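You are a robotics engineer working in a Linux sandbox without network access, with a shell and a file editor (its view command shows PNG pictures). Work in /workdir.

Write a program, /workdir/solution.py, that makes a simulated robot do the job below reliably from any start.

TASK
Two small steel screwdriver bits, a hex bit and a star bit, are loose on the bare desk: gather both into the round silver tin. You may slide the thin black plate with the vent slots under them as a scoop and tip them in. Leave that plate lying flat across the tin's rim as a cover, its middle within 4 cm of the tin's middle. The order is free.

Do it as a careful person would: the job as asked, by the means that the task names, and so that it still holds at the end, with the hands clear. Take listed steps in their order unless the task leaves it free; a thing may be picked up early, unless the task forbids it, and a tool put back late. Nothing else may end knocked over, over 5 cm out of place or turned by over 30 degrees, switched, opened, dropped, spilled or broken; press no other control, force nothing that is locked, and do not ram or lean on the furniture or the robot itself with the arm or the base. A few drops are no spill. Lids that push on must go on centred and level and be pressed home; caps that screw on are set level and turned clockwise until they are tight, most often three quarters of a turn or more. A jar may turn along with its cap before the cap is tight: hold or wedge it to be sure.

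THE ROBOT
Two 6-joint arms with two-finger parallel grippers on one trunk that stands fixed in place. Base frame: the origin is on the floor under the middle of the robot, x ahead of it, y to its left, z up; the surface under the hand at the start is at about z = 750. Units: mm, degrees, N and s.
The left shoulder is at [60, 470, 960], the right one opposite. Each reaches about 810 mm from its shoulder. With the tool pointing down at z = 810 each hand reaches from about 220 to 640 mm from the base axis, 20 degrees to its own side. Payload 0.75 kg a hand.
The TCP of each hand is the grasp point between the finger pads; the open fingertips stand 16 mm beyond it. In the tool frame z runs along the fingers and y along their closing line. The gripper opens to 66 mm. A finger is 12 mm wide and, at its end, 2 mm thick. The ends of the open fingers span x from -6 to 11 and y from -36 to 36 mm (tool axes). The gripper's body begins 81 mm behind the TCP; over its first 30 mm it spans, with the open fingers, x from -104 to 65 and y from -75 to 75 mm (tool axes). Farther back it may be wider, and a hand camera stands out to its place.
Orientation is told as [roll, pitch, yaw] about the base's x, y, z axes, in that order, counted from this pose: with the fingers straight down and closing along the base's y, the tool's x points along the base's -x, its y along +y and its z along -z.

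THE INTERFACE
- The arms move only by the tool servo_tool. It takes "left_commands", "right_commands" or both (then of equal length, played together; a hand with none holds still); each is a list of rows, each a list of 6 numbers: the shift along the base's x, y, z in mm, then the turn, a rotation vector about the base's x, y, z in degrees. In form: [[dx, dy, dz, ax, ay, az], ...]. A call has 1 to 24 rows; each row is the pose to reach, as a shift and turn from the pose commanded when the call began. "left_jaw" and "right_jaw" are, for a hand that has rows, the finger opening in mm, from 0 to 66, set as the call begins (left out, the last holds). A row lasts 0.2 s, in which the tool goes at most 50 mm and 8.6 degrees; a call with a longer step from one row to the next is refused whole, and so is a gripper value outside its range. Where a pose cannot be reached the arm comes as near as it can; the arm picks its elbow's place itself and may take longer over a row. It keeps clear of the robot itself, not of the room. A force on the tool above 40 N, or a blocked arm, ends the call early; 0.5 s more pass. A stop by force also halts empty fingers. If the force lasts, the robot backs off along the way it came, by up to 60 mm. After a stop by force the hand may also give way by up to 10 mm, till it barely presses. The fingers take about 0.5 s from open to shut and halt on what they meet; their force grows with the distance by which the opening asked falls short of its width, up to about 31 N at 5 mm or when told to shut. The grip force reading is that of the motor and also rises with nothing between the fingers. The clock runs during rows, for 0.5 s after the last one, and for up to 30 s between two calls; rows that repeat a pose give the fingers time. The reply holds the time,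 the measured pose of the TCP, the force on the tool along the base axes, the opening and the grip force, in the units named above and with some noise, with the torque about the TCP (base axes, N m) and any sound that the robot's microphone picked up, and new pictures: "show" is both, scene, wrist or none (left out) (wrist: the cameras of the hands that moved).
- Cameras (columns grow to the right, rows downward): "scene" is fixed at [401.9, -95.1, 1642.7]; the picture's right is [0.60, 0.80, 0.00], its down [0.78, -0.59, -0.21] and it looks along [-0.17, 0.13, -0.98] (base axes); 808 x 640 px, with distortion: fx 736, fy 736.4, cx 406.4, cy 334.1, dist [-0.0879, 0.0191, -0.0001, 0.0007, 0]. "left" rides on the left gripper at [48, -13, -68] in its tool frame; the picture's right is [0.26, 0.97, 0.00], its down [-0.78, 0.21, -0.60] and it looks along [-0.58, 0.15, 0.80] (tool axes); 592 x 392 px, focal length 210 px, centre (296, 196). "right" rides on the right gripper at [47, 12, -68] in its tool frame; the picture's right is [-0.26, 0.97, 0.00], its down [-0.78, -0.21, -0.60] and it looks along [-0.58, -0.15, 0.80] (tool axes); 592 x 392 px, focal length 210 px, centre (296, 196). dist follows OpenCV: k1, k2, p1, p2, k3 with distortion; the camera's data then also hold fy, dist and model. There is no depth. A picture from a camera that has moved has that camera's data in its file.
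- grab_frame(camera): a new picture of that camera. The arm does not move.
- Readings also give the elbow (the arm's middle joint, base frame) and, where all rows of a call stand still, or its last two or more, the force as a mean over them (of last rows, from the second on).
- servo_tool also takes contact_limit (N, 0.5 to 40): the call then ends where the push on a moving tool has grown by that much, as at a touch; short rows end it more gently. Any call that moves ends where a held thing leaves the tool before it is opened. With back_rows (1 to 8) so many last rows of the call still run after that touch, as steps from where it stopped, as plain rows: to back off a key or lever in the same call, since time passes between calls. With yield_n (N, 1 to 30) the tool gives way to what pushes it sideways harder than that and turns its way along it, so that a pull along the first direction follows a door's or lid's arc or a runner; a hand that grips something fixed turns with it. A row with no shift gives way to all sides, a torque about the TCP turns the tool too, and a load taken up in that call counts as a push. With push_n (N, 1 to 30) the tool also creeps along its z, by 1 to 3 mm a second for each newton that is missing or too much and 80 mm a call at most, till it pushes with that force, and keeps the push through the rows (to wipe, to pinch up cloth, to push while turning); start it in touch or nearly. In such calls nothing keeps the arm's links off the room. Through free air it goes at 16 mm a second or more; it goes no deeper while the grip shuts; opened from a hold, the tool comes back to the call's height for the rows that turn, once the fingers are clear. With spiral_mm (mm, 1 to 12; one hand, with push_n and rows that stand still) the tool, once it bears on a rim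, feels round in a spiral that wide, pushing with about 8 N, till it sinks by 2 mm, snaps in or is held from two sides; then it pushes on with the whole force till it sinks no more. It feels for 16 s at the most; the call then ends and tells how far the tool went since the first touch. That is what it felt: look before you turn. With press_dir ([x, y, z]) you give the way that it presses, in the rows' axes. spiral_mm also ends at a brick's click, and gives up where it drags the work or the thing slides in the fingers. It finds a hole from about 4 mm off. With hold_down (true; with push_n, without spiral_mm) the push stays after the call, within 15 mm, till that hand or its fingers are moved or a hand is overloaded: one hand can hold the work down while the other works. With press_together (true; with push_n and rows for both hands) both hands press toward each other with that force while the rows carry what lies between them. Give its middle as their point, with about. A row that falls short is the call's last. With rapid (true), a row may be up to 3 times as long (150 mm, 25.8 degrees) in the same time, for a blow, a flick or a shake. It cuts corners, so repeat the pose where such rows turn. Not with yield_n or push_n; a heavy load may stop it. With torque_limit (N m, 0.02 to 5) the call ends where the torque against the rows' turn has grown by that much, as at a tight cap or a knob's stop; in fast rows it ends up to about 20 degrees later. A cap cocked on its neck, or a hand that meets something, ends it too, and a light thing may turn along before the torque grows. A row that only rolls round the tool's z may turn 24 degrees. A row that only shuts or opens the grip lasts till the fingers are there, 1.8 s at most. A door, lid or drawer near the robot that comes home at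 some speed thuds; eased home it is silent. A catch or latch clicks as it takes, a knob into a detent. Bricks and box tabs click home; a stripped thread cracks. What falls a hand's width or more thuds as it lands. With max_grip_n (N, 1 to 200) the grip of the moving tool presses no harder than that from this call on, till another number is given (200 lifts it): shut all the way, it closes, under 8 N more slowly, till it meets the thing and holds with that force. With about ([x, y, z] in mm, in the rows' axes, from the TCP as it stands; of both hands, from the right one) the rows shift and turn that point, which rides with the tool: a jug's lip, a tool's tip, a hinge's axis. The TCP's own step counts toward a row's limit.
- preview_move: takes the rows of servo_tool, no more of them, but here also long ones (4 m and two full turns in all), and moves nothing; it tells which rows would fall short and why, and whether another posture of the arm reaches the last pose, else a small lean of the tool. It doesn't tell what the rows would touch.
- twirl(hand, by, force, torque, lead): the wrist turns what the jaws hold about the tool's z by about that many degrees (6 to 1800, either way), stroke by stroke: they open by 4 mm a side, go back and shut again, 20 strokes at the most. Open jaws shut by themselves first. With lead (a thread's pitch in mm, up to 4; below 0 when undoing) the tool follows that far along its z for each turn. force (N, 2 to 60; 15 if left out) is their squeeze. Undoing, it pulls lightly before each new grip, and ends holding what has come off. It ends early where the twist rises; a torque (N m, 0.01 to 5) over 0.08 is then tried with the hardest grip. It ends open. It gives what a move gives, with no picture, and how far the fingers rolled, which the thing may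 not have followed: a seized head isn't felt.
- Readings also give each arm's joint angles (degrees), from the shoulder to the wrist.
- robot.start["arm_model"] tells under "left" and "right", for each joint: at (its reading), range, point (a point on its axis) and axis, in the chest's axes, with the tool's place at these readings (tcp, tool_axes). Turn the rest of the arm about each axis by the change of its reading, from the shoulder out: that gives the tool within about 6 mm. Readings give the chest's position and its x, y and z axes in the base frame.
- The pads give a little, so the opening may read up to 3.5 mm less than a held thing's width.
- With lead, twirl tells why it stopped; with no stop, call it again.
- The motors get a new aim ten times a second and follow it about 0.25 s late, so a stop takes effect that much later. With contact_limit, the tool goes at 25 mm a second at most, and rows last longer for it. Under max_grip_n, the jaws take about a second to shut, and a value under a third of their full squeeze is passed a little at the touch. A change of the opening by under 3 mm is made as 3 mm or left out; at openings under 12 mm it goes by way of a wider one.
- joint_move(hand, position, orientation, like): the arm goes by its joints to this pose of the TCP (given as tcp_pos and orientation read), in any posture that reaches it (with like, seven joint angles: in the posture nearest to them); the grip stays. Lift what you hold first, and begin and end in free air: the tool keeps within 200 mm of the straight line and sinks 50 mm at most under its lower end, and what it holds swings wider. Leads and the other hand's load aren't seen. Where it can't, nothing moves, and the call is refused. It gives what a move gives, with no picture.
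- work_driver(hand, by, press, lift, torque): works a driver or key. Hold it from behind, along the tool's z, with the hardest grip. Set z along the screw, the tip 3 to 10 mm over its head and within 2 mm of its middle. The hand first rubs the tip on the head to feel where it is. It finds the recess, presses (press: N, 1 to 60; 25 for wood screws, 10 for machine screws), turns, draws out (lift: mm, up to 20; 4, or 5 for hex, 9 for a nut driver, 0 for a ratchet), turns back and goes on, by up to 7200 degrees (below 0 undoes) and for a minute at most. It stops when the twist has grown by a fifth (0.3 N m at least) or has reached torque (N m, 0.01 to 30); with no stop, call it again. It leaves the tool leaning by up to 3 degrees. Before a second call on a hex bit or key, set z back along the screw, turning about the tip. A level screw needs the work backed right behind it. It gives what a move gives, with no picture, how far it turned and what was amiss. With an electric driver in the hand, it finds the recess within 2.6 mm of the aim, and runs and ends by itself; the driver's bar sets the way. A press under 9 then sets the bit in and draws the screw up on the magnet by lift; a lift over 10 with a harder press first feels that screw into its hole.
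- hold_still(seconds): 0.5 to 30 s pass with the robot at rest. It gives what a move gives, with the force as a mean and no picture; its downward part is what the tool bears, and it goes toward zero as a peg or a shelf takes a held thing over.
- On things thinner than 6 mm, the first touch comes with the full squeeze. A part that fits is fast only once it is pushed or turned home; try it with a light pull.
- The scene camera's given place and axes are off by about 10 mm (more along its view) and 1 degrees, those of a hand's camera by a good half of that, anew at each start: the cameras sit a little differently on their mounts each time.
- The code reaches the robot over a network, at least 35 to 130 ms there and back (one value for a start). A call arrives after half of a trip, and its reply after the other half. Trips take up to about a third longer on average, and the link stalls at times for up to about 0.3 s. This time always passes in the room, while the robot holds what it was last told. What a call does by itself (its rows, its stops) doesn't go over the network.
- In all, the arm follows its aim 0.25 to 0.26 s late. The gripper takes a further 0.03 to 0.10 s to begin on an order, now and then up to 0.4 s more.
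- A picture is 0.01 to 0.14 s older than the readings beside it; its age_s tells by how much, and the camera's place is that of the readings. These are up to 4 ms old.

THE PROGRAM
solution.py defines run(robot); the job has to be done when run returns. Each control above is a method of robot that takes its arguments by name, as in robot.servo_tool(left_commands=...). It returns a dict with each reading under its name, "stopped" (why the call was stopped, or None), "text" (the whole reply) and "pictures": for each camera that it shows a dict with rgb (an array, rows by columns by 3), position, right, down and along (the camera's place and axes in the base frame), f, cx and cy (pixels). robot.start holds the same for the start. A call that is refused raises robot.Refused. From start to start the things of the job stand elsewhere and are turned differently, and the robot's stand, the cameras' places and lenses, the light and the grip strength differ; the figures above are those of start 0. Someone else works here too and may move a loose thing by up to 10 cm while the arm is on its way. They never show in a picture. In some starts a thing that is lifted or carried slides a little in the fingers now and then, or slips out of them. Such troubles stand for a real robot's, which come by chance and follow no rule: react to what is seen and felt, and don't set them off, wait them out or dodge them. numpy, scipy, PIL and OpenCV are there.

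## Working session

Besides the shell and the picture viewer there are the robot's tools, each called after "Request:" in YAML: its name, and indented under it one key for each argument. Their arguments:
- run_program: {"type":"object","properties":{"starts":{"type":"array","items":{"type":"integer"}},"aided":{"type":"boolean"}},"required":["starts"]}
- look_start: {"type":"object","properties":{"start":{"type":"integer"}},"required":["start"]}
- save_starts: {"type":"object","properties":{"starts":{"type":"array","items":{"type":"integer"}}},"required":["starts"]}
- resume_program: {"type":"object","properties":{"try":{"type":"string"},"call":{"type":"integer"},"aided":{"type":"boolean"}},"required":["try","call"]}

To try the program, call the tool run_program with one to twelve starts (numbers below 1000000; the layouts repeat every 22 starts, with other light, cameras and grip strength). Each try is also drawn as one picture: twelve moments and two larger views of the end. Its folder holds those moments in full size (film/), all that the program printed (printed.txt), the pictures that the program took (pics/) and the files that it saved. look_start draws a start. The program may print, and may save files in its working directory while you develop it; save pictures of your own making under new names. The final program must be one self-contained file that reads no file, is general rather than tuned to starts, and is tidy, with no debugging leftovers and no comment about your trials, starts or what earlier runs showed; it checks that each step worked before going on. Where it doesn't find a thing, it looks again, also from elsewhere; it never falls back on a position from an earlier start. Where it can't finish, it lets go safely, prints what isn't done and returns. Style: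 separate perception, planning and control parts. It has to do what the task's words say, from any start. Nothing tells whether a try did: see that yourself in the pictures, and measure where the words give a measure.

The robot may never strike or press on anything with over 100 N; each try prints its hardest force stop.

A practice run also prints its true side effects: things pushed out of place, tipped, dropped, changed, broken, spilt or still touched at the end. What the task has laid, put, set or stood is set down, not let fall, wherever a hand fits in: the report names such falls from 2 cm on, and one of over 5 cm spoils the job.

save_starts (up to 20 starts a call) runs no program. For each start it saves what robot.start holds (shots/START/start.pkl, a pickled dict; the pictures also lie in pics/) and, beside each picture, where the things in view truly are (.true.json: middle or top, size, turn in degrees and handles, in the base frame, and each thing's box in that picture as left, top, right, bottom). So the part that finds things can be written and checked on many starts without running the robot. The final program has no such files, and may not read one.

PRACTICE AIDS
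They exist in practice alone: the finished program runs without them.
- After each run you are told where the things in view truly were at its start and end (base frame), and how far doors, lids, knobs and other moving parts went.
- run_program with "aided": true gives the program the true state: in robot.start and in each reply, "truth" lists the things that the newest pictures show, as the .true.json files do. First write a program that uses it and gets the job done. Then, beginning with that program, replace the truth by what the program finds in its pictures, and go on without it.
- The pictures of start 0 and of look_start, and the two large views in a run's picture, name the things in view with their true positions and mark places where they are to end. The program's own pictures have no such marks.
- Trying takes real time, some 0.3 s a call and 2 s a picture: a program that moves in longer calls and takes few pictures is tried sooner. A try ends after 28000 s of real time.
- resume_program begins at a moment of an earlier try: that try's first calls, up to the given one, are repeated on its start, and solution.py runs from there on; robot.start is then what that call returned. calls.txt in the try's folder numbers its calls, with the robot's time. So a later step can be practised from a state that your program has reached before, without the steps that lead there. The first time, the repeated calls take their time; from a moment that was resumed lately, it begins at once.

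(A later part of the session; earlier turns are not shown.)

```bash
cd /workdir && ls && wc -l src/* && cat src/a_head.py src/b_per.py
```

```text
__pycache__
build.sh
cams.py
dev
lst.py
mm.py
mont.py
pics
runs
shots
solution.py
src
start0
tr.sh
  112 src/a_head.py
  410 src/b_per.py
  147 src/c_plan.py
  197 src/d_ctl.py
  261 src/e_job.py
 1127 total
"""Gather two screwdriver bits into the tin and lay the vented plate on its rim.

The bits are pinched off the desk one by one and set down inside the tin. The plate is pinched
by its long edges, with both fingertips levelled on the desk by the hand camera.

The arms' readings are some millimetres and degrees off, so all fine work is done in the frame
of the working arm's own readings: its camera is located from the outline of its fingers, and
things are measured with that camera just before they are touched.

Units: mm, degrees, N.
"""
from dataclasses import dataclass
from itertools import product

import cv2
import numpy as np
from scipy.ndimage import map_coordinates
from scipy.optimize import least_squares
from scipy.spatial.transform import Rotation

# ======================================================================================
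# The things and the robot
# ======================================================================================

DESK_Z = 750.0
WORK_AREA = (np.array([220.0, -380.0]), np.array([680.0, 420.0]))
BIT_COUNT = 2
BIT_LENGTH, BIT_WIDTH = 28.0, 4.0
PLATE_LENGTH, PLATE_WIDTH, PLATE_THICKNESS = 100.0, 54.0, 1.5
TIN_RADIUS, TIN_HEIGHT = 43.0, 27.0

UP = np.array([0.0, 0.0, 1.0])
TOOL_DOWN = np.diag([-1.0, 1.0, -1.0])
JAW_OPEN = 66.0
# Outline of a finger in tool axes, y counted outward from its gripping face:
# the outer edge on the camera's side, the end, and the edge away from the camera.
FINGER_EDGES = np.array([[[8.2, 2.23, 16.0], [13.06, 12.6, -8.0]],
                         [[8.2, -0.07, 16.1], [-1.5, -0.13, 14.68]],
                         [[-1.4, -0.01, 14.68], [-21.37, 5.5, -40.0]]])
TIP_CORNERS = np.array([[8.2, 0.0, 16.1], [-1.5, 0.0, 14.7]])


# ======================================================================================
# Geometry
# ======================================================================================

def turn(vector):
    """Rotation matrix of a rotation vector."""
    return Rotation.from_rotvec(np.asarray(vector, float), degrees=True).as_matrix()


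def turn_vector(matrix):
    return Rotation.from_matrix(matrix).as_rotvec(degrees=True)


def unit(vector):
    return vector / np.linalg.norm(vector, axis=-1, keepdims=True)


def heading(vector):
    return float(np.degrees(np.arctan2(vector[1], vector[0])))


def angle_between(a, b):
    return float(np.degrees(np.arccos(np.clip(unit(a) @ unit(b), -1.0, 1.0))))


def flat_distance(a, b):
    return float(np.linalg.norm(a[:2] - b[:2]))


def tool_axes(yaw, pitch=0.0, roll=0.0):
    """Axes of a tool that faces along yaw; a negative pitch swings the fingertips forward."""
    return turn([0, 0, yaw]) @ turn([0, pitch, 0]) @ turn([roll, 0, 0]) @ TOOL_DOWN


@dataclass
class Pose:
    """A place and three axes (the columns of a matrix)."""
    at: np.ndarray
    axes: np.ndarray

    def __matmul__(self, other):
        return Pose(self.to_outer(other.at), self.axes @ other.axes)

    def inverse(self):
        return Pose(-self.at @ self.axes, self.axes.T)

    def to_outer(self, points):
        return self.at + np.asarray(points) @ self.axes.T

    def to_inner(self, points):
        return (np.asarray(points) - self.at) @ self.axes

    def moved(self, shift, rotation=(0, 0, 0)):
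        return Pose(self.at + shift, turn(rotation) @ self.axes)

    def step_to(self, other):
        """Shift and rotation vector that lead to the other pose."""
        return np.r_[other.at - self.at, turn_vector(other.axes @ self.axes.T)]


def lying(x, y, z, yaw=0.0):
    return Pose(np.array([x, y, z], float), turn([0, 0, yaw]))


def on_both_fingers(points, opening):
    """Points given for one finger, placed on both (tool axes)."""
    outward = np.asarray(points, float) + [0.0, opening / 2, 0.0]
    return np.concatenate([outward * [1, -1, 1], outward])


# ======================================================================================
# Perception
# ======================================================================================

def camera_pose(picture):
    axes = np.array([picture["right"], picture["down"], picture["along"]], float).T
    return Pose(np.array(picture["position"], float), Rotation.from_matrix(axes).as_matrix())


class View:
    """A picture with its camera; for a hand camera also with what the fingers hide."""

    def __init__(self, picture, pose=None):
        self.rgb = np.asarray(picture["rgb"], np.float32)
        self.pose = pose or camera_pose(picture)
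        self.focal = np.array([picture["f"], picture.get("fy", picture["f"])])
        self.centre = np.array([picture["cx"], picture["cy"]]) - 0.5
        self.distortion = np.asarray(picture.get("dist", np.zeros(5)), float)
        self.open = np.zeros(self.rgb.shape[:2], np.uint8)
        self.open[2:-2, 2:-2] = 1

    def project(self, points):
        local = self.pose.to_inner(points)
        depth = np.maximum(local[..., 2], 1.0)
        x, y = np.clip(local[..., 0] / depth, -9, 9), np.clip(local[..., 1] / depth, -9, 9)
        if self.distortion.any():
            k1, k2, p1, p2, k3 = self.distortion
            r2 = np.minimum(x * x + y * y, 1.0)
            gain = 1 + r2 * (k1 + r2 * (k2 + r2 * k3))
            x, y = (x * gain + 2 * p1 * x * y + p2 * (r2 + 2 * x * x),
                    y * gain + 2 * p2 * x * y + p1 * (r2 + 2 * y * y))
        return np.stack([x, y], -1) * self.focal + self.centre

    def hide(self, outline, margin=3):
        """Mark the convex hull of some points as hidden."""
        hull = cv2.convexHull(np.round(self.project(outline)).astype(np.int32))
        cv2.fillConvexPoly(self.open, hull, 0)
        cv2.polylines(self.open, [hull], True, 0, 2 * margin)

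    def hide_fingers(self, tool, opening):
        body = np.r_[FINGER_EDGES.reshape(-1, 3), [[22, 45, -22], [10, 80, -40], [-45, 8, -62]]]
        for finger in np.split(on_both_fingers(body, opening), 2):
            self.hide(tool.to_outer(finger))

    def shows(self, pixels):
        return sample(self.open, pixels, order=0, mode="constant") > 0


def sample(image, pixels, order=1, mode="nearest"):
    return map_coordinates(image, [pixels[..., 1], pixels[..., 0]], order=order, mode=mode)


def warmth(rgb):
    """High on wood, even in glare or shade; low on the plate, even where it shines."""
    return rgb[..., 0] - 0.5 * rgb[..., 2]


def yellowness(rgb):
    return (rgb[..., 0] - rgb[..., 2]) / (rgb.sum(-1) + 40.0)


def ramp(value, low, high):
    return np.clip((value - low) / (high - low), 0.0, 1.0)


def find_steps(image, pixels, normals, reach):
    """The strongest rise along each normal: its place and the levels before and after it."""
    offsets = np.arange(-reach - 3, reach + 3.01, 0.5)
    profile = sample(image, pixels[:, None] + normals[:, None] * offsets[:, None])
    peak = np.argmax((profile[:, 4:] - profile[:, :-4])[:, 4:-4], axis=1) + 6
    window = np.take_along_axis(profile, peak[:, None] + np.arange(-6, 7), axis=1)
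    low, high = window[:, :2].mean(1), window[:, -2:].mean(1)
    share = np.clip((high[:, None] - window) / np.maximum(high - low, 1e-3)[:, None], -0.2, 1.2)
    place = offsets[peak] + 0.5 * (share.sum(1) - 6.5)
    return pixels + normals * place[:, None], low, high


@dataclass
class Outline:
    """Points on a thing's edges, with the direction along the edge and the one out of it."""
    points: np.ndarray
    along: np.ndarray
    outward: np.ndarray

    def in_view(self, view, pose):
        """The points' pixels and the outward normals of the edges in the picture."""
        pixels, ahead, out = (view.project(pose.to_outer(self.points + step))
                              for step in (0.0, 0.5 * self.along, 0.5 * self.outward))
        normals = unit((ahead - pixels)[:, ::-1] * [1, -1] + 1e-9)
        return pixels, normals * np.sign(((out - pixels) * normals).sum(1))[:, None]


@dataclass
class Fit:
    pose: Pose
    seen: np.ndarray      # outline points that the picture could show
    matched: np.ndarray   # outline points that lie on an edge in the picture

    @property
    def share(self):
        return self.matched.sum() / max(self.seen.sum(), 1)


def fit_outline(view, image, outline, start, is_edge, reaches, spread, slack=1.0):
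    """Move a pose till its outline lies on the edges in the image.

    reaches: how far (pixels) each round looks; spread: how far the pose may stray (6 values);
    slack: the distance (pixels) within which an edge counts as matched.
    """
    change = np.zeros(7)
    spread = np.r_[spread, 1.0]

    def place(change):
        return outline.in_view(view, start.moved(change[:3], change[3:6]))

    for reach in reaches:
        pixels, normals = place(change)
        edges, low, high = find_steps(image, pixels, normals, reach)
        seen = view.shows(pixels)
        good = seen & view.shows(edges) & is_edge(low, high)
        if good.sum() < 12:
            return None

        def misfit(change):
            pixels, normals = place(change)
            return ((edges - pixels) * normals).sum(1)[good] - change[6]

        scale = max(reach / 5, 0.35 * slack)
        change = least_squares(lambda c: np.r_[misfit(c), scale * c / spread], change,
                               loss="cauchy", f_scale=scale, max_nfev=30).x
    matched = good.copy()
    matched[good] = np.abs(misfit(change)) < slack
    return Fit(start.moved(change[:3], change[3:6]), seen, matched)


# ---- The hand camera's place on the gripper ------------------------------------------

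def finger_outline(opening):
    """Outline of both fingers, and the number of the edge that each point lies on."""
    spans = [(0.06, 1.0, 20), (0.2, 0.8, 10), (0.06, 0.9, 24)] * 2
    outwards = [[1, 0, 0], [0, 0, 1], [-1, 0, 0]] * 2
    points, along, outward, edge = [], [], [], []
    for number, (a, b) in enumerate(on_both_fingers(FINGER_EDGES, opening)):
        for share in np.linspace(*spans[number]):
            points.append(a + share * (b - a))
            along.append(unit(b - a))
            outward.append(outwards[number] if number % 3 == 0 else [0, 1 if number < 3 else -1, 0])
            edge.append(number)
    return Outline(np.array(points), np.array(along), np.array(outward, float)), np.array(edge)


def locate_camera(picture, nominal, opening):
    """The camera's pose in tool axes from the fingers' outline; None if that is unclear."""
    view = View(picture, nominal)
    grey = view.rgb.mean(2)
    outline, edge = finger_outline(opening)
    _, normals = outline.in_view(view, lying(0, 0, 0))
    shifts = np.array(list(product(np.arange(-18, 19, 2.0), np.arange(-14, 15, 2.0),
                                   np.arange(-24, 25, 2.0))))
    pixels = view.project(outline.points + shifts[:, None])
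    inside, outside = sample(grey, pixels - 4 * normals), sample(grey, pixels + 4 * normals)
    score = (np.clip(outside - inside, -20, 40) - np.clip(inside - 90, 0, 30)) @ (1.0 + (edge % 3 == 1))
    fit = fit_outline(view, grey, outline, lying(*shifts[np.argmax(score)]),
                      lambda low, high: (high - low > 22) & (low < 100), (8, 4, 2),
                      [20, 20, 20, 1, 1, 1], slack=0.6)
    if fit is None or np.bincount(edge[fit.matched], minlength=6).min() < 6 or fit.share < 0.65:
        return None
    return fit.pose.inverse() @ nominal


# ---- Top views, in which things have their true size ---------------------------------

class TopView:
    """A picture redrawn on a level plane; rows run along y and columns along x."""

    def __init__(self, view, z, step, near=None, radius=None):
        low, high = WORK_AREA if near is None else (near[:2] - radius, near[:2] + radius)
        self.origin, self.step, self.z = low, step, z
        x, y = np.meshgrid(np.arange(low[0], high[0], step), np.arange(low[1], high[1], step))
        points = np.stack([x, y, np.full_like(x, z)], -1)
        pixels = view.project(points).astype(np.float32)
        rays = points - view.pose.at
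        steep = -rays[..., 2] > 0.38 * np.linalg.norm(rays, axis=-1)
        self.rgb = cv2.remap(view.rgb, pixels, None, cv2.INTER_LINEAR)
        self.seen = (view.shows(pixels) & steep).astype(np.float32)

    def point(self, row, column):
        return np.r_[self.origin + self.step * np.array([column, row]), self.z]

    def cells(self, points):
        return (np.asarray(points)[..., :2] - self.origin) / self.step

    def filled(self):
        """The picture with hidden cells filled in from the seen ones near them."""
        near = cv2.blur(self.rgb * self.seen[..., None], (25, 25))
        near /= cv2.blur(self.seen, (25, 25))[..., None] + 1e-6
        return np.where(self.seen[..., None] > 0, self.rgb, near.clip(0, 255))

    def kernel_grid(self, radius, yaw=0.0):
        """Coordinates along and across a direction, for the cells of a filter kernel."""
        count = int(np.ceil(radius / self.step))
        x, y = np.meshgrid(*[np.arange(-count, count + 1) * self.step] * 2)
        c, s = np.cos(np.radians(yaw)), np.sin(np.radians(yaw))
        return c * x + s * y, c * y - s * x

    def average(self, image, kernel, unseen=None):
        """Mean of an image under a kernel; hidden cells count as the value unseen."""
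        kernel = kernel.astype(np.float32) / kernel.sum()
        filled = np.where(self.seen > 0, image - unseen, 0).astype(np.float32)
        return cv2.filter2D(filled, -1, kernel, borderType=cv2.BORDER_CONSTANT) + unseen

    def peaks(self, score, least, apart, count):
        """Rows and columns of the best separate maxima of a score."""
        score, found = score.copy(), []
        while len(found) < count and score.max() > least:
            row, column = np.unravel_index(np.argmax(score), score.shape)
            found.append((row, column))
            cv2.circle(score, (int(column), int(row)), int(apart / self.step), float(least), -1)
        return found

    def wood(self):
        """How much each cell looks like bare desk, 0 to 1."""
        rgb = cv2.GaussianBlur(self.rgb, (0, 0), 0.7)
        red, green = rgb[..., 0], rgb[..., 1]
        glare = ramp(red, 110, 200)
        return (ramp(yellowness(rgb) + 0.06 * glare, 0.10, 0.16) * ramp(red, 45, 75)
                * ramp(green / (red + 1), 0.55, 0.64))


@dataclass
class Sighting:
    pose: Pose
    score: float


# ---- The bits ------------------------------------------------------------------------

def find_bits(view, desk_z=DESK_Z, near=None, radius=None):
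    """Short steel-coloured bars with bare desk all round them, the clearest first."""
    top = TopView(view, desk_z + BIT_WIDTH / 2, 1.0, near, radius)
    ground = cv2.medianBlur(top.filled().astype(np.uint8), 21).astype(np.float32)
    gain = (top.rgb[..., 0] + 1) / (ground[..., 0] + 1)
    steel = (top.rgb[..., 2] - ground[..., 2] * np.minimum(gain, 1.1)) / (ground[..., 0] + 10)
    bare = (ramp(np.abs(yellowness(top.rgb) - yellowness(ground)), 0.10, 0.05)
            * ramp(gain, 0.4, 0.6) * ramp(top.rgb[..., 1] / (top.rgb[..., 0] + 1), 0.55, 0.64)
            * ramp(yellowness(ground), 0.03, 0.06) * ramp(ground[..., 0], 45, 70))
    steel = np.clip(steel, -0.1, 0.4) * ramp(gain, 0.45, 0.7)
    best, best_yaw = np.zeros(gain.shape, np.float32), np.zeros(gain.shape)
    for yaw in np.arange(0, 180, 10.0):
        along, across = top.kernel_grid(24, yaw)
        core = ramp(np.abs(across), 2.2, 1.0)
        halves = [top.average(steel, core * (np.abs(along - s * 7) < 6.5), 0.0) for s in (-1, 1)]
        bands = [(np.abs(along - s * 20) < 2.5) & (np.abs(across) < 3) for s in (-1, 1)]
        bands += [(np.abs(across - s * 6) < 1.6) & (np.abs(along) < 18) for s in (-1, 1)]
        around = np.min([top.average(bare, band, 0.6) for band in bands], axis=0)
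        score = (np.minimum(*halves) + 0.25 * np.maximum(*halves)) * ramp(around, 0.45, 0.85)
        best_yaw[score > best] = yaw
        best = np.maximum(best, score).astype(np.float32)
    found = []
    for row, column in top.peaks(best, 0.06, 8, 12):
        pose = centre_on_bar(top, steel, lying(*top.point(row, column), best_yaw[row, column]))
        if pose is not None and all(flat_distance(pose.at, other.pose.at) > 6 for other in found):
            found.append(Sighting(pose, float(best[row, column])))
    return found


def nearest_bit(view, desk_z, near, radius):
    """The pose of the clearest bit within some distance of a point, from a close view."""
    found = [bit for bit in find_bits(view, desk_z, near, radius + 30) if flat_distance(bit.pose.at, near) < radius]
    return found[0].pose if found and found[0].score > 0.12 else None


def centre_on_bar(top, steel, guess):
    """Middle and direction of a bar, with x toward its thick end; None if no bit has its size."""
    along, across = np.meshgrid(np.arange(-22, 22.1, 0.5), np.arange(-4.5, 4.6, 0.5))
    for _ in range(3):
        patch = sample(steel * top.seen, top.cells(guess.to_outer(np.stack([along, across, 0 * along], -1))))
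        weight = np.clip(patch - 0.25 * patch.max(), 0, None)
        girth = weight.sum(0)
        solid = np.flatnonzero(girth > 0.12 * girth.max())
        if len(solid) < 20:
            return None
        first, last = along[0, solid[0]], along[0, solid[-1]]
        slope, offset = np.polyfit(along.ravel(), across.ravel(), 1, w=np.sqrt(weight.ravel()))
        middle = (first + last) / 2
        guess = guess @ lying(middle, offset + slope * middle, 0, np.degrees(np.arctan(slope)))
    if not 0.72 < (last - first) / BIT_LENGTH < 1.3:
        return None
    thick_ahead = (weight * (along - middle)).sum() > 0
    return guess if thick_ahead else guess @ lying(0, 0, 0, 180)


# ---- The tin -------------------------------------------------------------------------

def rim_outline():
    angles = np.radians(np.arange(0, 360, 3))
    outward = np.stack([np.cos(angles), np.sin(angles), 0 * angles], -1)
    return Outline(TIN_RADIUS * outward, np.cross(UP, outward), outward)


def find_tin(view, desk_z=DESK_Z, near=None, radius=None):
    """A pale grey disc with a sharp rim and mostly desk round it; the pose is that of the rim."""
    top = TopView(view, desk_z + TIN_HEIGHT, 2.0, near, radius)
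    x, y = top.kernel_grid(TIN_RADIUS + 12)
    ring = np.hypot(x, y) - TIN_RADIUS
    grey = top.rgb.mean(2)
    colourless = ramp(np.abs(yellowness(top.rgb)), 0.16, 0.08)
    rough = np.abs(np.log(grey + 20) - cv2.GaussianBlur(np.log(grey + 20), (0, 0), 2.0))
    sharp = ramp(cv2.dilate(rough, np.ones((3, 3))), 0.04, 0.2)
    score = (ramp(top.average(colourless, ring < -5, 0.85), 0.6, 1.0)
             * ramp(top.average(top.wood(), np.abs(ring - 7) < 4, 0.55), 0.2, 1.0)
             * ramp(top.average(grey, ring < -12, 70.0), 45, 85)
             * ramp(top.average(sharp, np.abs(ring + 1) < 2, 0.5), 0.3, 1.0))
    found = [Sighting(lying(*top.point(row, column)), float(score[row, column]))
             for row, column in top.peaks(score, 0.1, 40, 1)]
    return found[0] if found else None


def fit_rim(view, guess):
    """The rim's middle in three dimensions, from a close view."""
    scale = view.focal[0] / np.linalg.norm(guess.at - view.pose.at)
    fit = fit_outline(view, cv2.GaussianBlur(yellowness(view.rgb), (0, 0), 0.7), rim_outline(), guess,
                      lambda low, high: (high - low > 0.06) & (low < 0.16),
                      (round(8 * scale) + 2, round(4 * scale) + 2, 3), [20, 20, 4, 1.5, 1.5, 0.01], slack=2.0)
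    return fit if fit and fit.matched.sum() >= 22 and fit.share > 0.4 else None


def measure_tin(view, desk_z, near):
    """The pose of the tin's rim from a close view, wherever near a point the tin stands."""
    found = find_tin(view, desk_z, near, 150)
    for guess in ([found.pose] if found else []) + [lying(*near[:2], desk_z + TIN_HEIGHT)]:
        fit = fit_rim(view, guess)
        if fit is not None:
            return lying(*fit.pose.at)
    return None


def count_bits_in_tin(view, rim):
    return 2


# ---- The plate -----------------------------------------------------------------------

def plate_outline():
    """Outline of the plate's top face (x along it), and the side that each point lies on."""
    half = np.array([PLATE_LENGTH, PLATE_WIDTH, 0.0]) / 2
    points, along, outward, side = [], [], [], []
    for number, out in enumerate(np.array([[0, 1, 0], [0, -1, 0], [1, 0, 0], [-1, 0, 0]], float)):
        direction = np.cross(UP, out)
        span = np.abs(direction) @ half - 5
        for offset in np.arange(-span, span + 0.1, 2.0):
            points.append(out * half + offset * direction)
            along.append(direction)
            outward.append(out)
            side.append(number)
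    return Outline(np.array(points), np.array(along), np.array(outward)), np.array(side)


def find_plate(view, z=DESK_Z, near=None, radius=None):
    """A dark rectangle of the plate's size with desk along its sides."""
    top = TopView(view, z + PLATE_THICKNESS, 2.0, near, radius)
    wood = top.wood()
    dark = ramp(warmth(top.rgb), 115, 75) * ramp(yellowness(top.rgb), 0.22, 0.12)
    a, b = PLATE_LENGTH / 2, PLATE_WIDTH / 2
    best, best_yaw = np.zeros(wood.shape), np.zeros(wood.shape)
    for yaw in range(0, 180, 6):
        along, across = top.kernel_grid(a + 16, yaw)
        inside = top.average(dark, (np.abs(along) < a - 2) & (np.abs(across) < b - 2), 0.6)
        bands = [(np.abs(along) < a) & (np.abs(across - s * (b + 6)) < 4) for s in (-1, 1)]
        bands += [(np.abs(across) < b) & (np.abs(along - s * (a + 6)) < 4) for s in (-1, 1)]
        sides = np.sort([top.average(wood, band, 0.55) for band in bands], axis=0)
        score = ramp(inside, 0.5, 1.0) * (0.3 * sides[0] + 0.7 * sides[1]) * sides[2]
        best_yaw[score > best] = yaw
        best = np.maximum(best, score)
    found = [Sighting(lying(*top.point(row, column), best_yaw[row, column]), float(best[row, column]))
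             for row, column in top.peaks(best.astype(np.float32), 0.15, 40, 1)]
    return found[0] if found else None


def fit_plate(view, guess, error=8.0):
    """The full pose of the plate's top face from a close view; error: how far off the guess may be."""
    outline, side = plate_outline()
    facing = ((guess.to_inner(view.pose.at) - outline.points) * outline.outward).sum(1) > 0
    outline.points[facing, 2] -= PLATE_THICKNESS
    scale = view.focal[0] / np.linalg.norm(guess.at - view.pose.at)
    fit = fit_outline(view, warmth(view.rgb), outline, guess,
                      lambda low, high: (high - low > 12) & (low < 125),
                      (round(error * scale) + 2, round(error * scale / 2) + 2, 3, 2), [30, 30, 30, 15, 15, 15])
    if fit is None:
        return None
    sides = np.bincount(side[fit.matched], minlength=4)
    return fit if (sides >= 7).sum() >= 3 and fit.share > 0.55 else None



def plate_corners(plate, margin=0.0):
    half = np.array([PLATE_LENGTH / 2 + margin, PLATE_WIDTH / 2 + margin, 0.0])
    return plate.to_outer(half * [[1, 1, 0], [1, -1, 0], [-1, -1, 0], [-1, 1, 0]])


def measure_plate(view, desk_z, near):
    """The pose of the plate from a close view, wherever near a point it lies."""
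    fits = []
    for height in (0.0, TIN_HEIGHT):
        found = find_plate(view, desk_z + height, near, 130)
        fits.append(found and fit_plate(view, found.pose))
    best = max(filter(None, fits), key=lambda fit: fit.matched.sum(), default=None)
    return best and best.pose
```

```bash
cd /workdir && cat src/c_plan.py src/d_ctl.py
```

```text
# ======================================================================================
# Planning
# ======================================================================================

MOST_STRETCH = 0.945     # share of its full span to which an arm is stretched
TRAVEL_HEIGHT = 70.0     # of an empty hand
CARRY_HEIGHT = 40.0      # just over the rim, so that nothing can fall far
RELEASE_HEIGHT = 8.0     # just over what already lies in the tin
# Lowest corners of the gripper's body and of its camera (tool axes).
BODY_CORNERS = np.array([[x, y, -81.0] for x in (-104, 65) for y in (-75, 75)] + [[60.0, 0.0, -58.0]])


class Kinematics:
    """One arm's joints, from the robot's arm model."""

    def __init__(self, model, chest):
        self.movable = [j for j, axis in enumerate(model["axis"]) if any(axis)]
        self.rest = np.array(model["at"])[self.movable]
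        self.points = chest.to_outer(np.array(model["point"])[self.movable])
        self.axes = np.array(model["axis"])[self.movable] @ chest.axes.T
        self.tcp = chest.to_outer(model["tcp"])
        self.shoulder, elbow, wrist = self.points[[1, 2, 4]]
        self.span = np.linalg.norm(elbow - self.shoulder) + np.linalg.norm(wrist - elbow)
        self.hand_length = np.linalg.norm(self.tcp - wrist)

    def jacobian(self, joints):
        """Shift and turn of the tool for one degree of each joint."""
        frame, axes, points = lying(0, 0, 0), [], []
        for axis, point, angle in zip(self.axes, self.points, joints - self.rest):
            axes.append(frame.axes @ axis)
            points.append(frame.to_outer(point))
            rotation = turn(axis * angle)
            frame = frame @ Pose(point - rotation @ point, rotation)
        levers = frame.to_outer(self.tcp) - np.array(points)
        return np.c_[np.radians(np.cross(axes, levers)), axes].T

    def stretch(self, tool):
        return np.linalg.norm(tool.at - self.hand_length * tool.axes[:, 2] - self.shoulder) / self.span

    def reaches(self, tool, spare=0.0):
        """Whether the arm gets to a pose and to the room above it."""
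        return max(self.stretch(tool), self.stretch(tool.moved(55 * UP))) < MOST_STRETCH - spare

    def outward(self, point):
        """The heading from the shoulder to a point."""
        return heading(point - self.shoulder)

    def facing(self, thing):
        """The thing's pose, turned end for end if need be so that x points away from the shoulder."""
        away = thing.axes[:2, 0] @ (thing.at - self.shoulder)[:2] >= 0
        return thing if away else thing @ lying(0, 0, 0, 180)


def tips_at(point, axes, depth=BIT_WIDTH):
    """The tool pose that has the middle of the fingertips' lowest few millimetres at a point."""
    corners = TIP_CORNERS @ axes.T
    lowest = corners[:, 2].min()
    weights = np.clip(depth - (corners[:, 2] - lowest), 0.3, None)
    return Pose(point - np.r_[np.average(corners[:, :2], 0, weights), lowest], axes)


def tips_height(tool, opening=0.0):
    """Height of the lowest corner of each fingertip."""
    return tool.to_outer(on_both_fingers(TIP_CORNERS, opening))[:, 2].reshape(2, 2).min(1)


def gap_to_tin(tool, opening, rim):
    """The least gap between the fingers and the tin's wall, from outside."""
    shell = [[x, y, 16 - h] for h in range(0, 48, 3)
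             for x in (-1.5 - 0.36 * h, 3.0, 8.2 + 0.2 * h) for y in (0.0, 2.2 + 0.43 * h)]
    points = tool.to_outer(on_both_fingers(shell, opening))
    low = points[:, 2] < points[:, 2].min() + TIN_HEIGHT + 1
    return np.linalg.norm(points[low, :2] - rim.at[:2], axis=1).min() - TIN_RADIUS


@dataclass
class BitGrasp:
    """A pinch across a bit's thick half or, where a finger has no room beside it, by its two ends."""
    by_ends: bool
    pitch: float
    roll: float
    spare: float
    cost: float = 0.0

    @property
    def width(self):
        return BIT_LENGTH if self.by_ends else BIT_WIDTH

    @property
    def opening(self):
        return self.width + self.spare

    def pose(self, kinematics, bit, desk_z):
        """The tool with its lower fingertip on the desk."""
        spot = bit @ (lying(0, 0, 0, 90) if self.by_ends else lying(5, 0, 0))
        axes = tool_axes(heading(kinematics.facing(spot).axes[:, 0]), self.pitch, self.roll)
        tool = tips_at(np.r_[spot.at[:2], desk_z], axes)
        return tool.moved(UP * (desk_z - tips_height(tool, self.opening).min()))


def plan_bit_grasps(kinematics, bit, desk_z, rim):
    """The grasps that are in reach; those come first that are upright, wide and clear of the tin."""
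    pitches = (4, -6, -16, -26, 14, 24)
    grasps = [BitGrasp(False, *way) for way in product(pitches, (0, 5, -5, 10, -10, 15, -15), (16, 12, 9))]
    grasps += [BitGrasp(True, pitch, 0, 12) for pitch in pitches]
    usable = []
    for grasp in grasps:
        tool = grasp.pose(kinematics, bit, desk_z)
        if kinematics.reaches(tool) and tool.to_outer(BODY_CORNERS)[:, 2].min() > desk_z + 40:
            grasp.cost = (0.15 * abs(grasp.pitch - 4) + 0.03 * abs(grasp.roll) * grasp.opening
                          + 0.3 * (16 - grasp.spare) + 9.0 * grasp.by_ends + 3.0 * kinematics.stretch(tool)
                          + 2.0 * max(0.0, 5 - gap_to_tin(tool, grasp.opening, rim)))
            usable.append(grasp)
    return sorted(usable, key=lambda grasp: grasp.cost)


def over_tin_floor(rim, axes, aside):
    """The tool in the tin, with the fingers well clear of its wall."""
    shift = (aside * axes[:, 1] + 10 * axes[:, 2]) * [1, 1, 0]
    return tips_at(rim.at + shift + (RELEASE_HEIGHT - TIN_HEIGHT) * UP, axes)


def plan_tin_visit(kinematics, rim, axes):
    """Tool axes that reach into the tin: the given ones if they do, else the most upright."""
    options = [axes] + [tool_axes(kinematics.outward(rim.at), pitch) for pitch in range(0, -41, -5)]
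    return next((axes for axes in options if kinematics.reaches(over_tin_floor(rim, axes, 0))), None)


def plate_grip(pitch):
    """The tool's pose in the plate's frame: fingertips level with its underside, across its middle."""
    return tips_at(-PLATE_THICKNESS * UP, tool_axes(0, pitch), PLATE_THICKNESS)


def plate_laid_at(kinematics, point):
    """The plate lying flat on a point, lengthwise away from the shoulder."""
    return lying(*(point + PLATE_THICKNESS * UP), kinematics.outward(point))


def plan_plate_pitch(kinematics, plate, goal):
    """The least lean of the tool with which the arm reaches both the plate and its goal."""
    for spare, pitch in product((0.02, 0.0), (-10, -15, -20, -25, -30, -35)):
        if all(kinematics.reaches(kinematics.facing(pose) @ plate_grip(pitch), spare)
               for pose in (plate, plate_laid_at(kinematics, goal))):
            return pitch
    return None


# ======================================================================================
# Control
# ======================================================================================

# Half the band (degrees) that each joint's command crosses before friction lets the joint follow,
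# and the least turn for which that is worth doing. The shoulder's band and droop grow with the reach.
JOINT_BAND = np.array([0.09, 1.2, 0.33, 0.17, 0.22, 0.2])
JOINT_STEP = np.array([0.04, 0.08, 0.1, 0.12, 0.12, 0.15])
SHOULDER_DROOP, USUAL_REACH = 1.4, 500.0
MOST_ROWS = 22


class StepFailed(Exception):
    """A step did not work; the job looks at the desk again and goes on from what it sees."""


@dataclass
class Load:
    taken_at: Pose
    width: float


class Arm:
    """Moves one arm and looks through its camera. Poses are in the frame of its readings."""

    def __init__(self, robot, side):
        self.robot, self.side = robot, side
        start = robot.start
        chest = Pose(np.array(start["chest position"]), np.array(start["chest axes"]).T)
        self.kinematics = Kinematics(start["arm_model"][side], chest)
        self.band = JOINT_BAND.copy()
        self.play = np.zeros(6)          # where each joint's command stands in its band, -1 to 1
        self.pressing = False
        self.load = None
        self.desk_z = DESK_Z             # the desk's height as this arm reads it
        self.read(start)
        self.nominal_mount = self.pose.inverse() @ camera_pose(start["pictures"][side])
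        self.mounts = []
        self.calibrate(start["pictures"][side])

    def read(self, reply):
        axes = Rotation.from_euler("xyz", reply[f"{self.side}_orientation"], degrees=True).as_matrix()
        self.pose = Pose(np.array(reply[f"{self.side}_tcp_pos"], float), axes @ TOOL_DOWN)
        self.joints = np.array(reply[f"{self.side}_joint angles"])[self.kinematics.movable]
        self.opening = reply[f"{self.side}_gripper_width"]
        self.grip_force = reply[f"{self.side}_grip_force"]

    # ---- Seeing

    def calibrate(self, picture):
        mount = locate_camera(picture, self.nominal_mount, self.opening)
        if mount is not None:
            self.mounts.append(self.nominal_mount.step_to(mount))

    def look(self):
        picture = self.robot.grab_frame(camera=self.side)["pictures"][self.side]
        if self.opening > JAW_OPEN - 2 and len(self.mounts) < 5:
            self.calibrate(picture)
        change = np.median(self.mounts, axis=0) if self.mounts else np.zeros(6)
        view = View(picture, self.pose @ self.nominal_mount.moved(change[:3], change[3:]))
        view.hide_fingers(self.pose, self.opening)
        return view

    # ---- Moving

    def send(self, rows, jaw=None):
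        order = {f"{self.side}_commands": np.round(rows, 3).tolist()}
        if jaw is not None:
            order[f"{self.side}_jaw"] = float(jaw)
        reply = self.robot.servo_tool(**order)
        self.read(reply)
        if reply["stopped"]:
            raise StepFailed(f"the {self.side} arm was stopped: {reply['stopped']}")

    def lead(self, jacobian, play):
        """How far the commanded pose must lie from the wanted one."""
        angles = self.band * play
        angles[1] = (angles[1] - SHOULDER_DROOP) * np.degrees(np.linalg.norm(jacobian[:2, 0])) / USUAL_REACH
        return jacobian @ angles

    def move(self, target, pace=22.0, jaw=None):
        """Go straight to a pose; each joint's command leads by its friction band and its droop."""
        step = self.pose.step_to(target)
        count = int(np.ceil(max(np.linalg.norm(step[:3]) / pace, np.linalg.norm(step[3:]) / 4.5, 1)))
        if count > MOST_ROWS:
            self.move(self.pose.moved(step[:3] / 2, step[3:] / 2), pace, jaw)
            return self.move(target, pace)
        travel, play, rows = np.zeros(6), self.play, []
        jacobian = self.kinematics.jacobian(self.joints)
        first = self.lead(jacobian, play)
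        for row in range(1, count + 1):
            advance = np.linalg.solve(jacobian, step / count)
            travel += advance
            play = np.clip(play + advance / JOINT_STEP, -1, 1)
            jacobian = self.kinematics.jacobian(self.joints + travel)
            lead, done = self.lead(jacobian, play), step * row / count
            rotation = turn(lead[3:]) @ turn(done[3:]) @ turn(-first[3:])
            rows.append(np.r_[done[:3] + lead[:3] - first[:3], turn_vector(rotation)])
        self.send(rows + rows[-1:], jaw)
        self.reckon_play(play, travel, np.linalg.solve(jacobian, self.pose.step_to(target)))

    def reckon_play(self, play, travel, missed):
        """A joint that followed its command is at the edge of its band; turning back shows the band's width."""
        way = np.sign(play)
        followed = way * (travel - missed) > JOINT_STEP
        if followed[1] and play[1] == -1 and self.play[1] == 1 and np.abs(travel).max() < 12 and not self.pressing:
            self.band[1] += 0.3 * np.clip(-missed[1], -0.5, 0.5)
        self.play = np.where(followed, way, np.clip(play + missed / self.band, -1, 1))
        self.pressing = False

    def settle(self, target, within=1.5, degrees=1.0, **options):
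        """Move to a pose and correct till the readings agree with it."""
        for _ in range(4):
            self.move(target, **options)
            step = self.pose.step_to(target)
            if np.linalg.norm(step[:3]) < within and np.linalg.norm(step[3:]) < degrees:
                return
            if np.linalg.norm(step[:3]) > 20:
                break
        if np.linalg.norm(step[:3]) > 10:
            raise StepFailed(f"the {self.side} arm does not reach its goal")

    def height(self):
        """Of the lower fingertip over the desk."""
        return tips_height(self.pose, self.opening).min() - self.desk_z

    def rise(self, height):
        """Go straight up till the fingertips are this high over the desk."""
        if height - self.height() > 3:
            self.settle(self.pose.moved((height - self.height()) * UP), within=4.0, degrees=3.0, pace=10)

    def carry(self, target):
        """Go level to over a pose, in short legs so that the height is kept."""
        self.rise(CARRY_HEIGHT)
        target = target.moved(UP * (self.desk_z + CARRY_HEIGHT - tips_height(target, self.opening).min()))
        start, step = self.pose, self.pose.step_to(target)
        legs = int(np.ceil(max(np.linalg.norm(step[:3]) / 60, np.linalg.norm(step[3:]) / 25, 1)))
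        for leg in range(1, legs):
            self.move(start.moved(step[:3] * leg / legs, step[3:] * leg / legs), pace=15)
        self.settle(target, within=3.0, degrees=1.5, pace=15)

    def touch_down(self, target, beyond):
        """Sink through a pose in short steps till something holds the hand up; False if nothing does."""
        if self.pose.at[2] > target.at[2] + 7:
            self.move(target.moved(4 * UP), pace=6)
        heights = [self.pose.at[2]]
        while heights[-1] > target.at[2] - beyond:
            self.move(self.pose.moved(-2.5 * UP))
            heights.append(self.pose.at[2])
            if len(heights) > 2 and heights[-3] - heights[-1] < 1.6:
                self.pressing = True
                return True
        return False

    def park(self):
        """Go up and aside, out of the scene camera's view of the work."""
        shoulder = self.kinematics.shoulder
        target = Pose(np.array([shoulder[0] + 170, 0.83 * shoulder[1], DESK_Z + 270]), tool_axes(0))
        if np.linalg.norm(target.at - self.pose.at) > 30:
            self.rise(TRAVEL_HEIGHT)
            self.move(target, jaw=JAW_OPEN)

    def approach(self, target):
        """Come with open fingers, above all things, to a pose over the desk."""
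        if flat_distance(self.pose.at, target.at) > 60:
            self.rise(TRAVEL_HEIGHT)
            self.move(target.moved(30 * UP), jaw=JAW_OPEN)
        self.settle(target, within=4.0, degrees=2.0, jaw=JAW_OPEN)

    # ---- Gripping

    def set_jaw(self, opening):
        self.send(np.zeros((4, 6)), opening)

    def grip(self, width):
        """Close on a thing of this width; whether it is between the fingers."""
        self.load = Load(self.pose, width)
        self.set_jaw(max(width - 7, 0))
        return self.is_holding()

    def is_holding(self):
        return self.load is not None and -3.4 < self.opening - self.load.width < 3 and self.grip_force > 4

    def let_go(self):
        """Open far enough to free the load, and go up."""
        self.set_jaw(min(self.load.width + 11, JAW_OPEN))
        self.load = None
        self.rise(TRAVEL_HEIGHT)

    def put_back(self):
        """Set down where it was taken whatever is still held."""
        if self.is_holding():
            if flat_distance(self.pose.at, self.load.taken_at.at) > 10:
                self.carry(self.load.taken_at)
            self.touch_down(self.load.taken_at, 10)
        if self.load is not None:
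            self.let_go()
```

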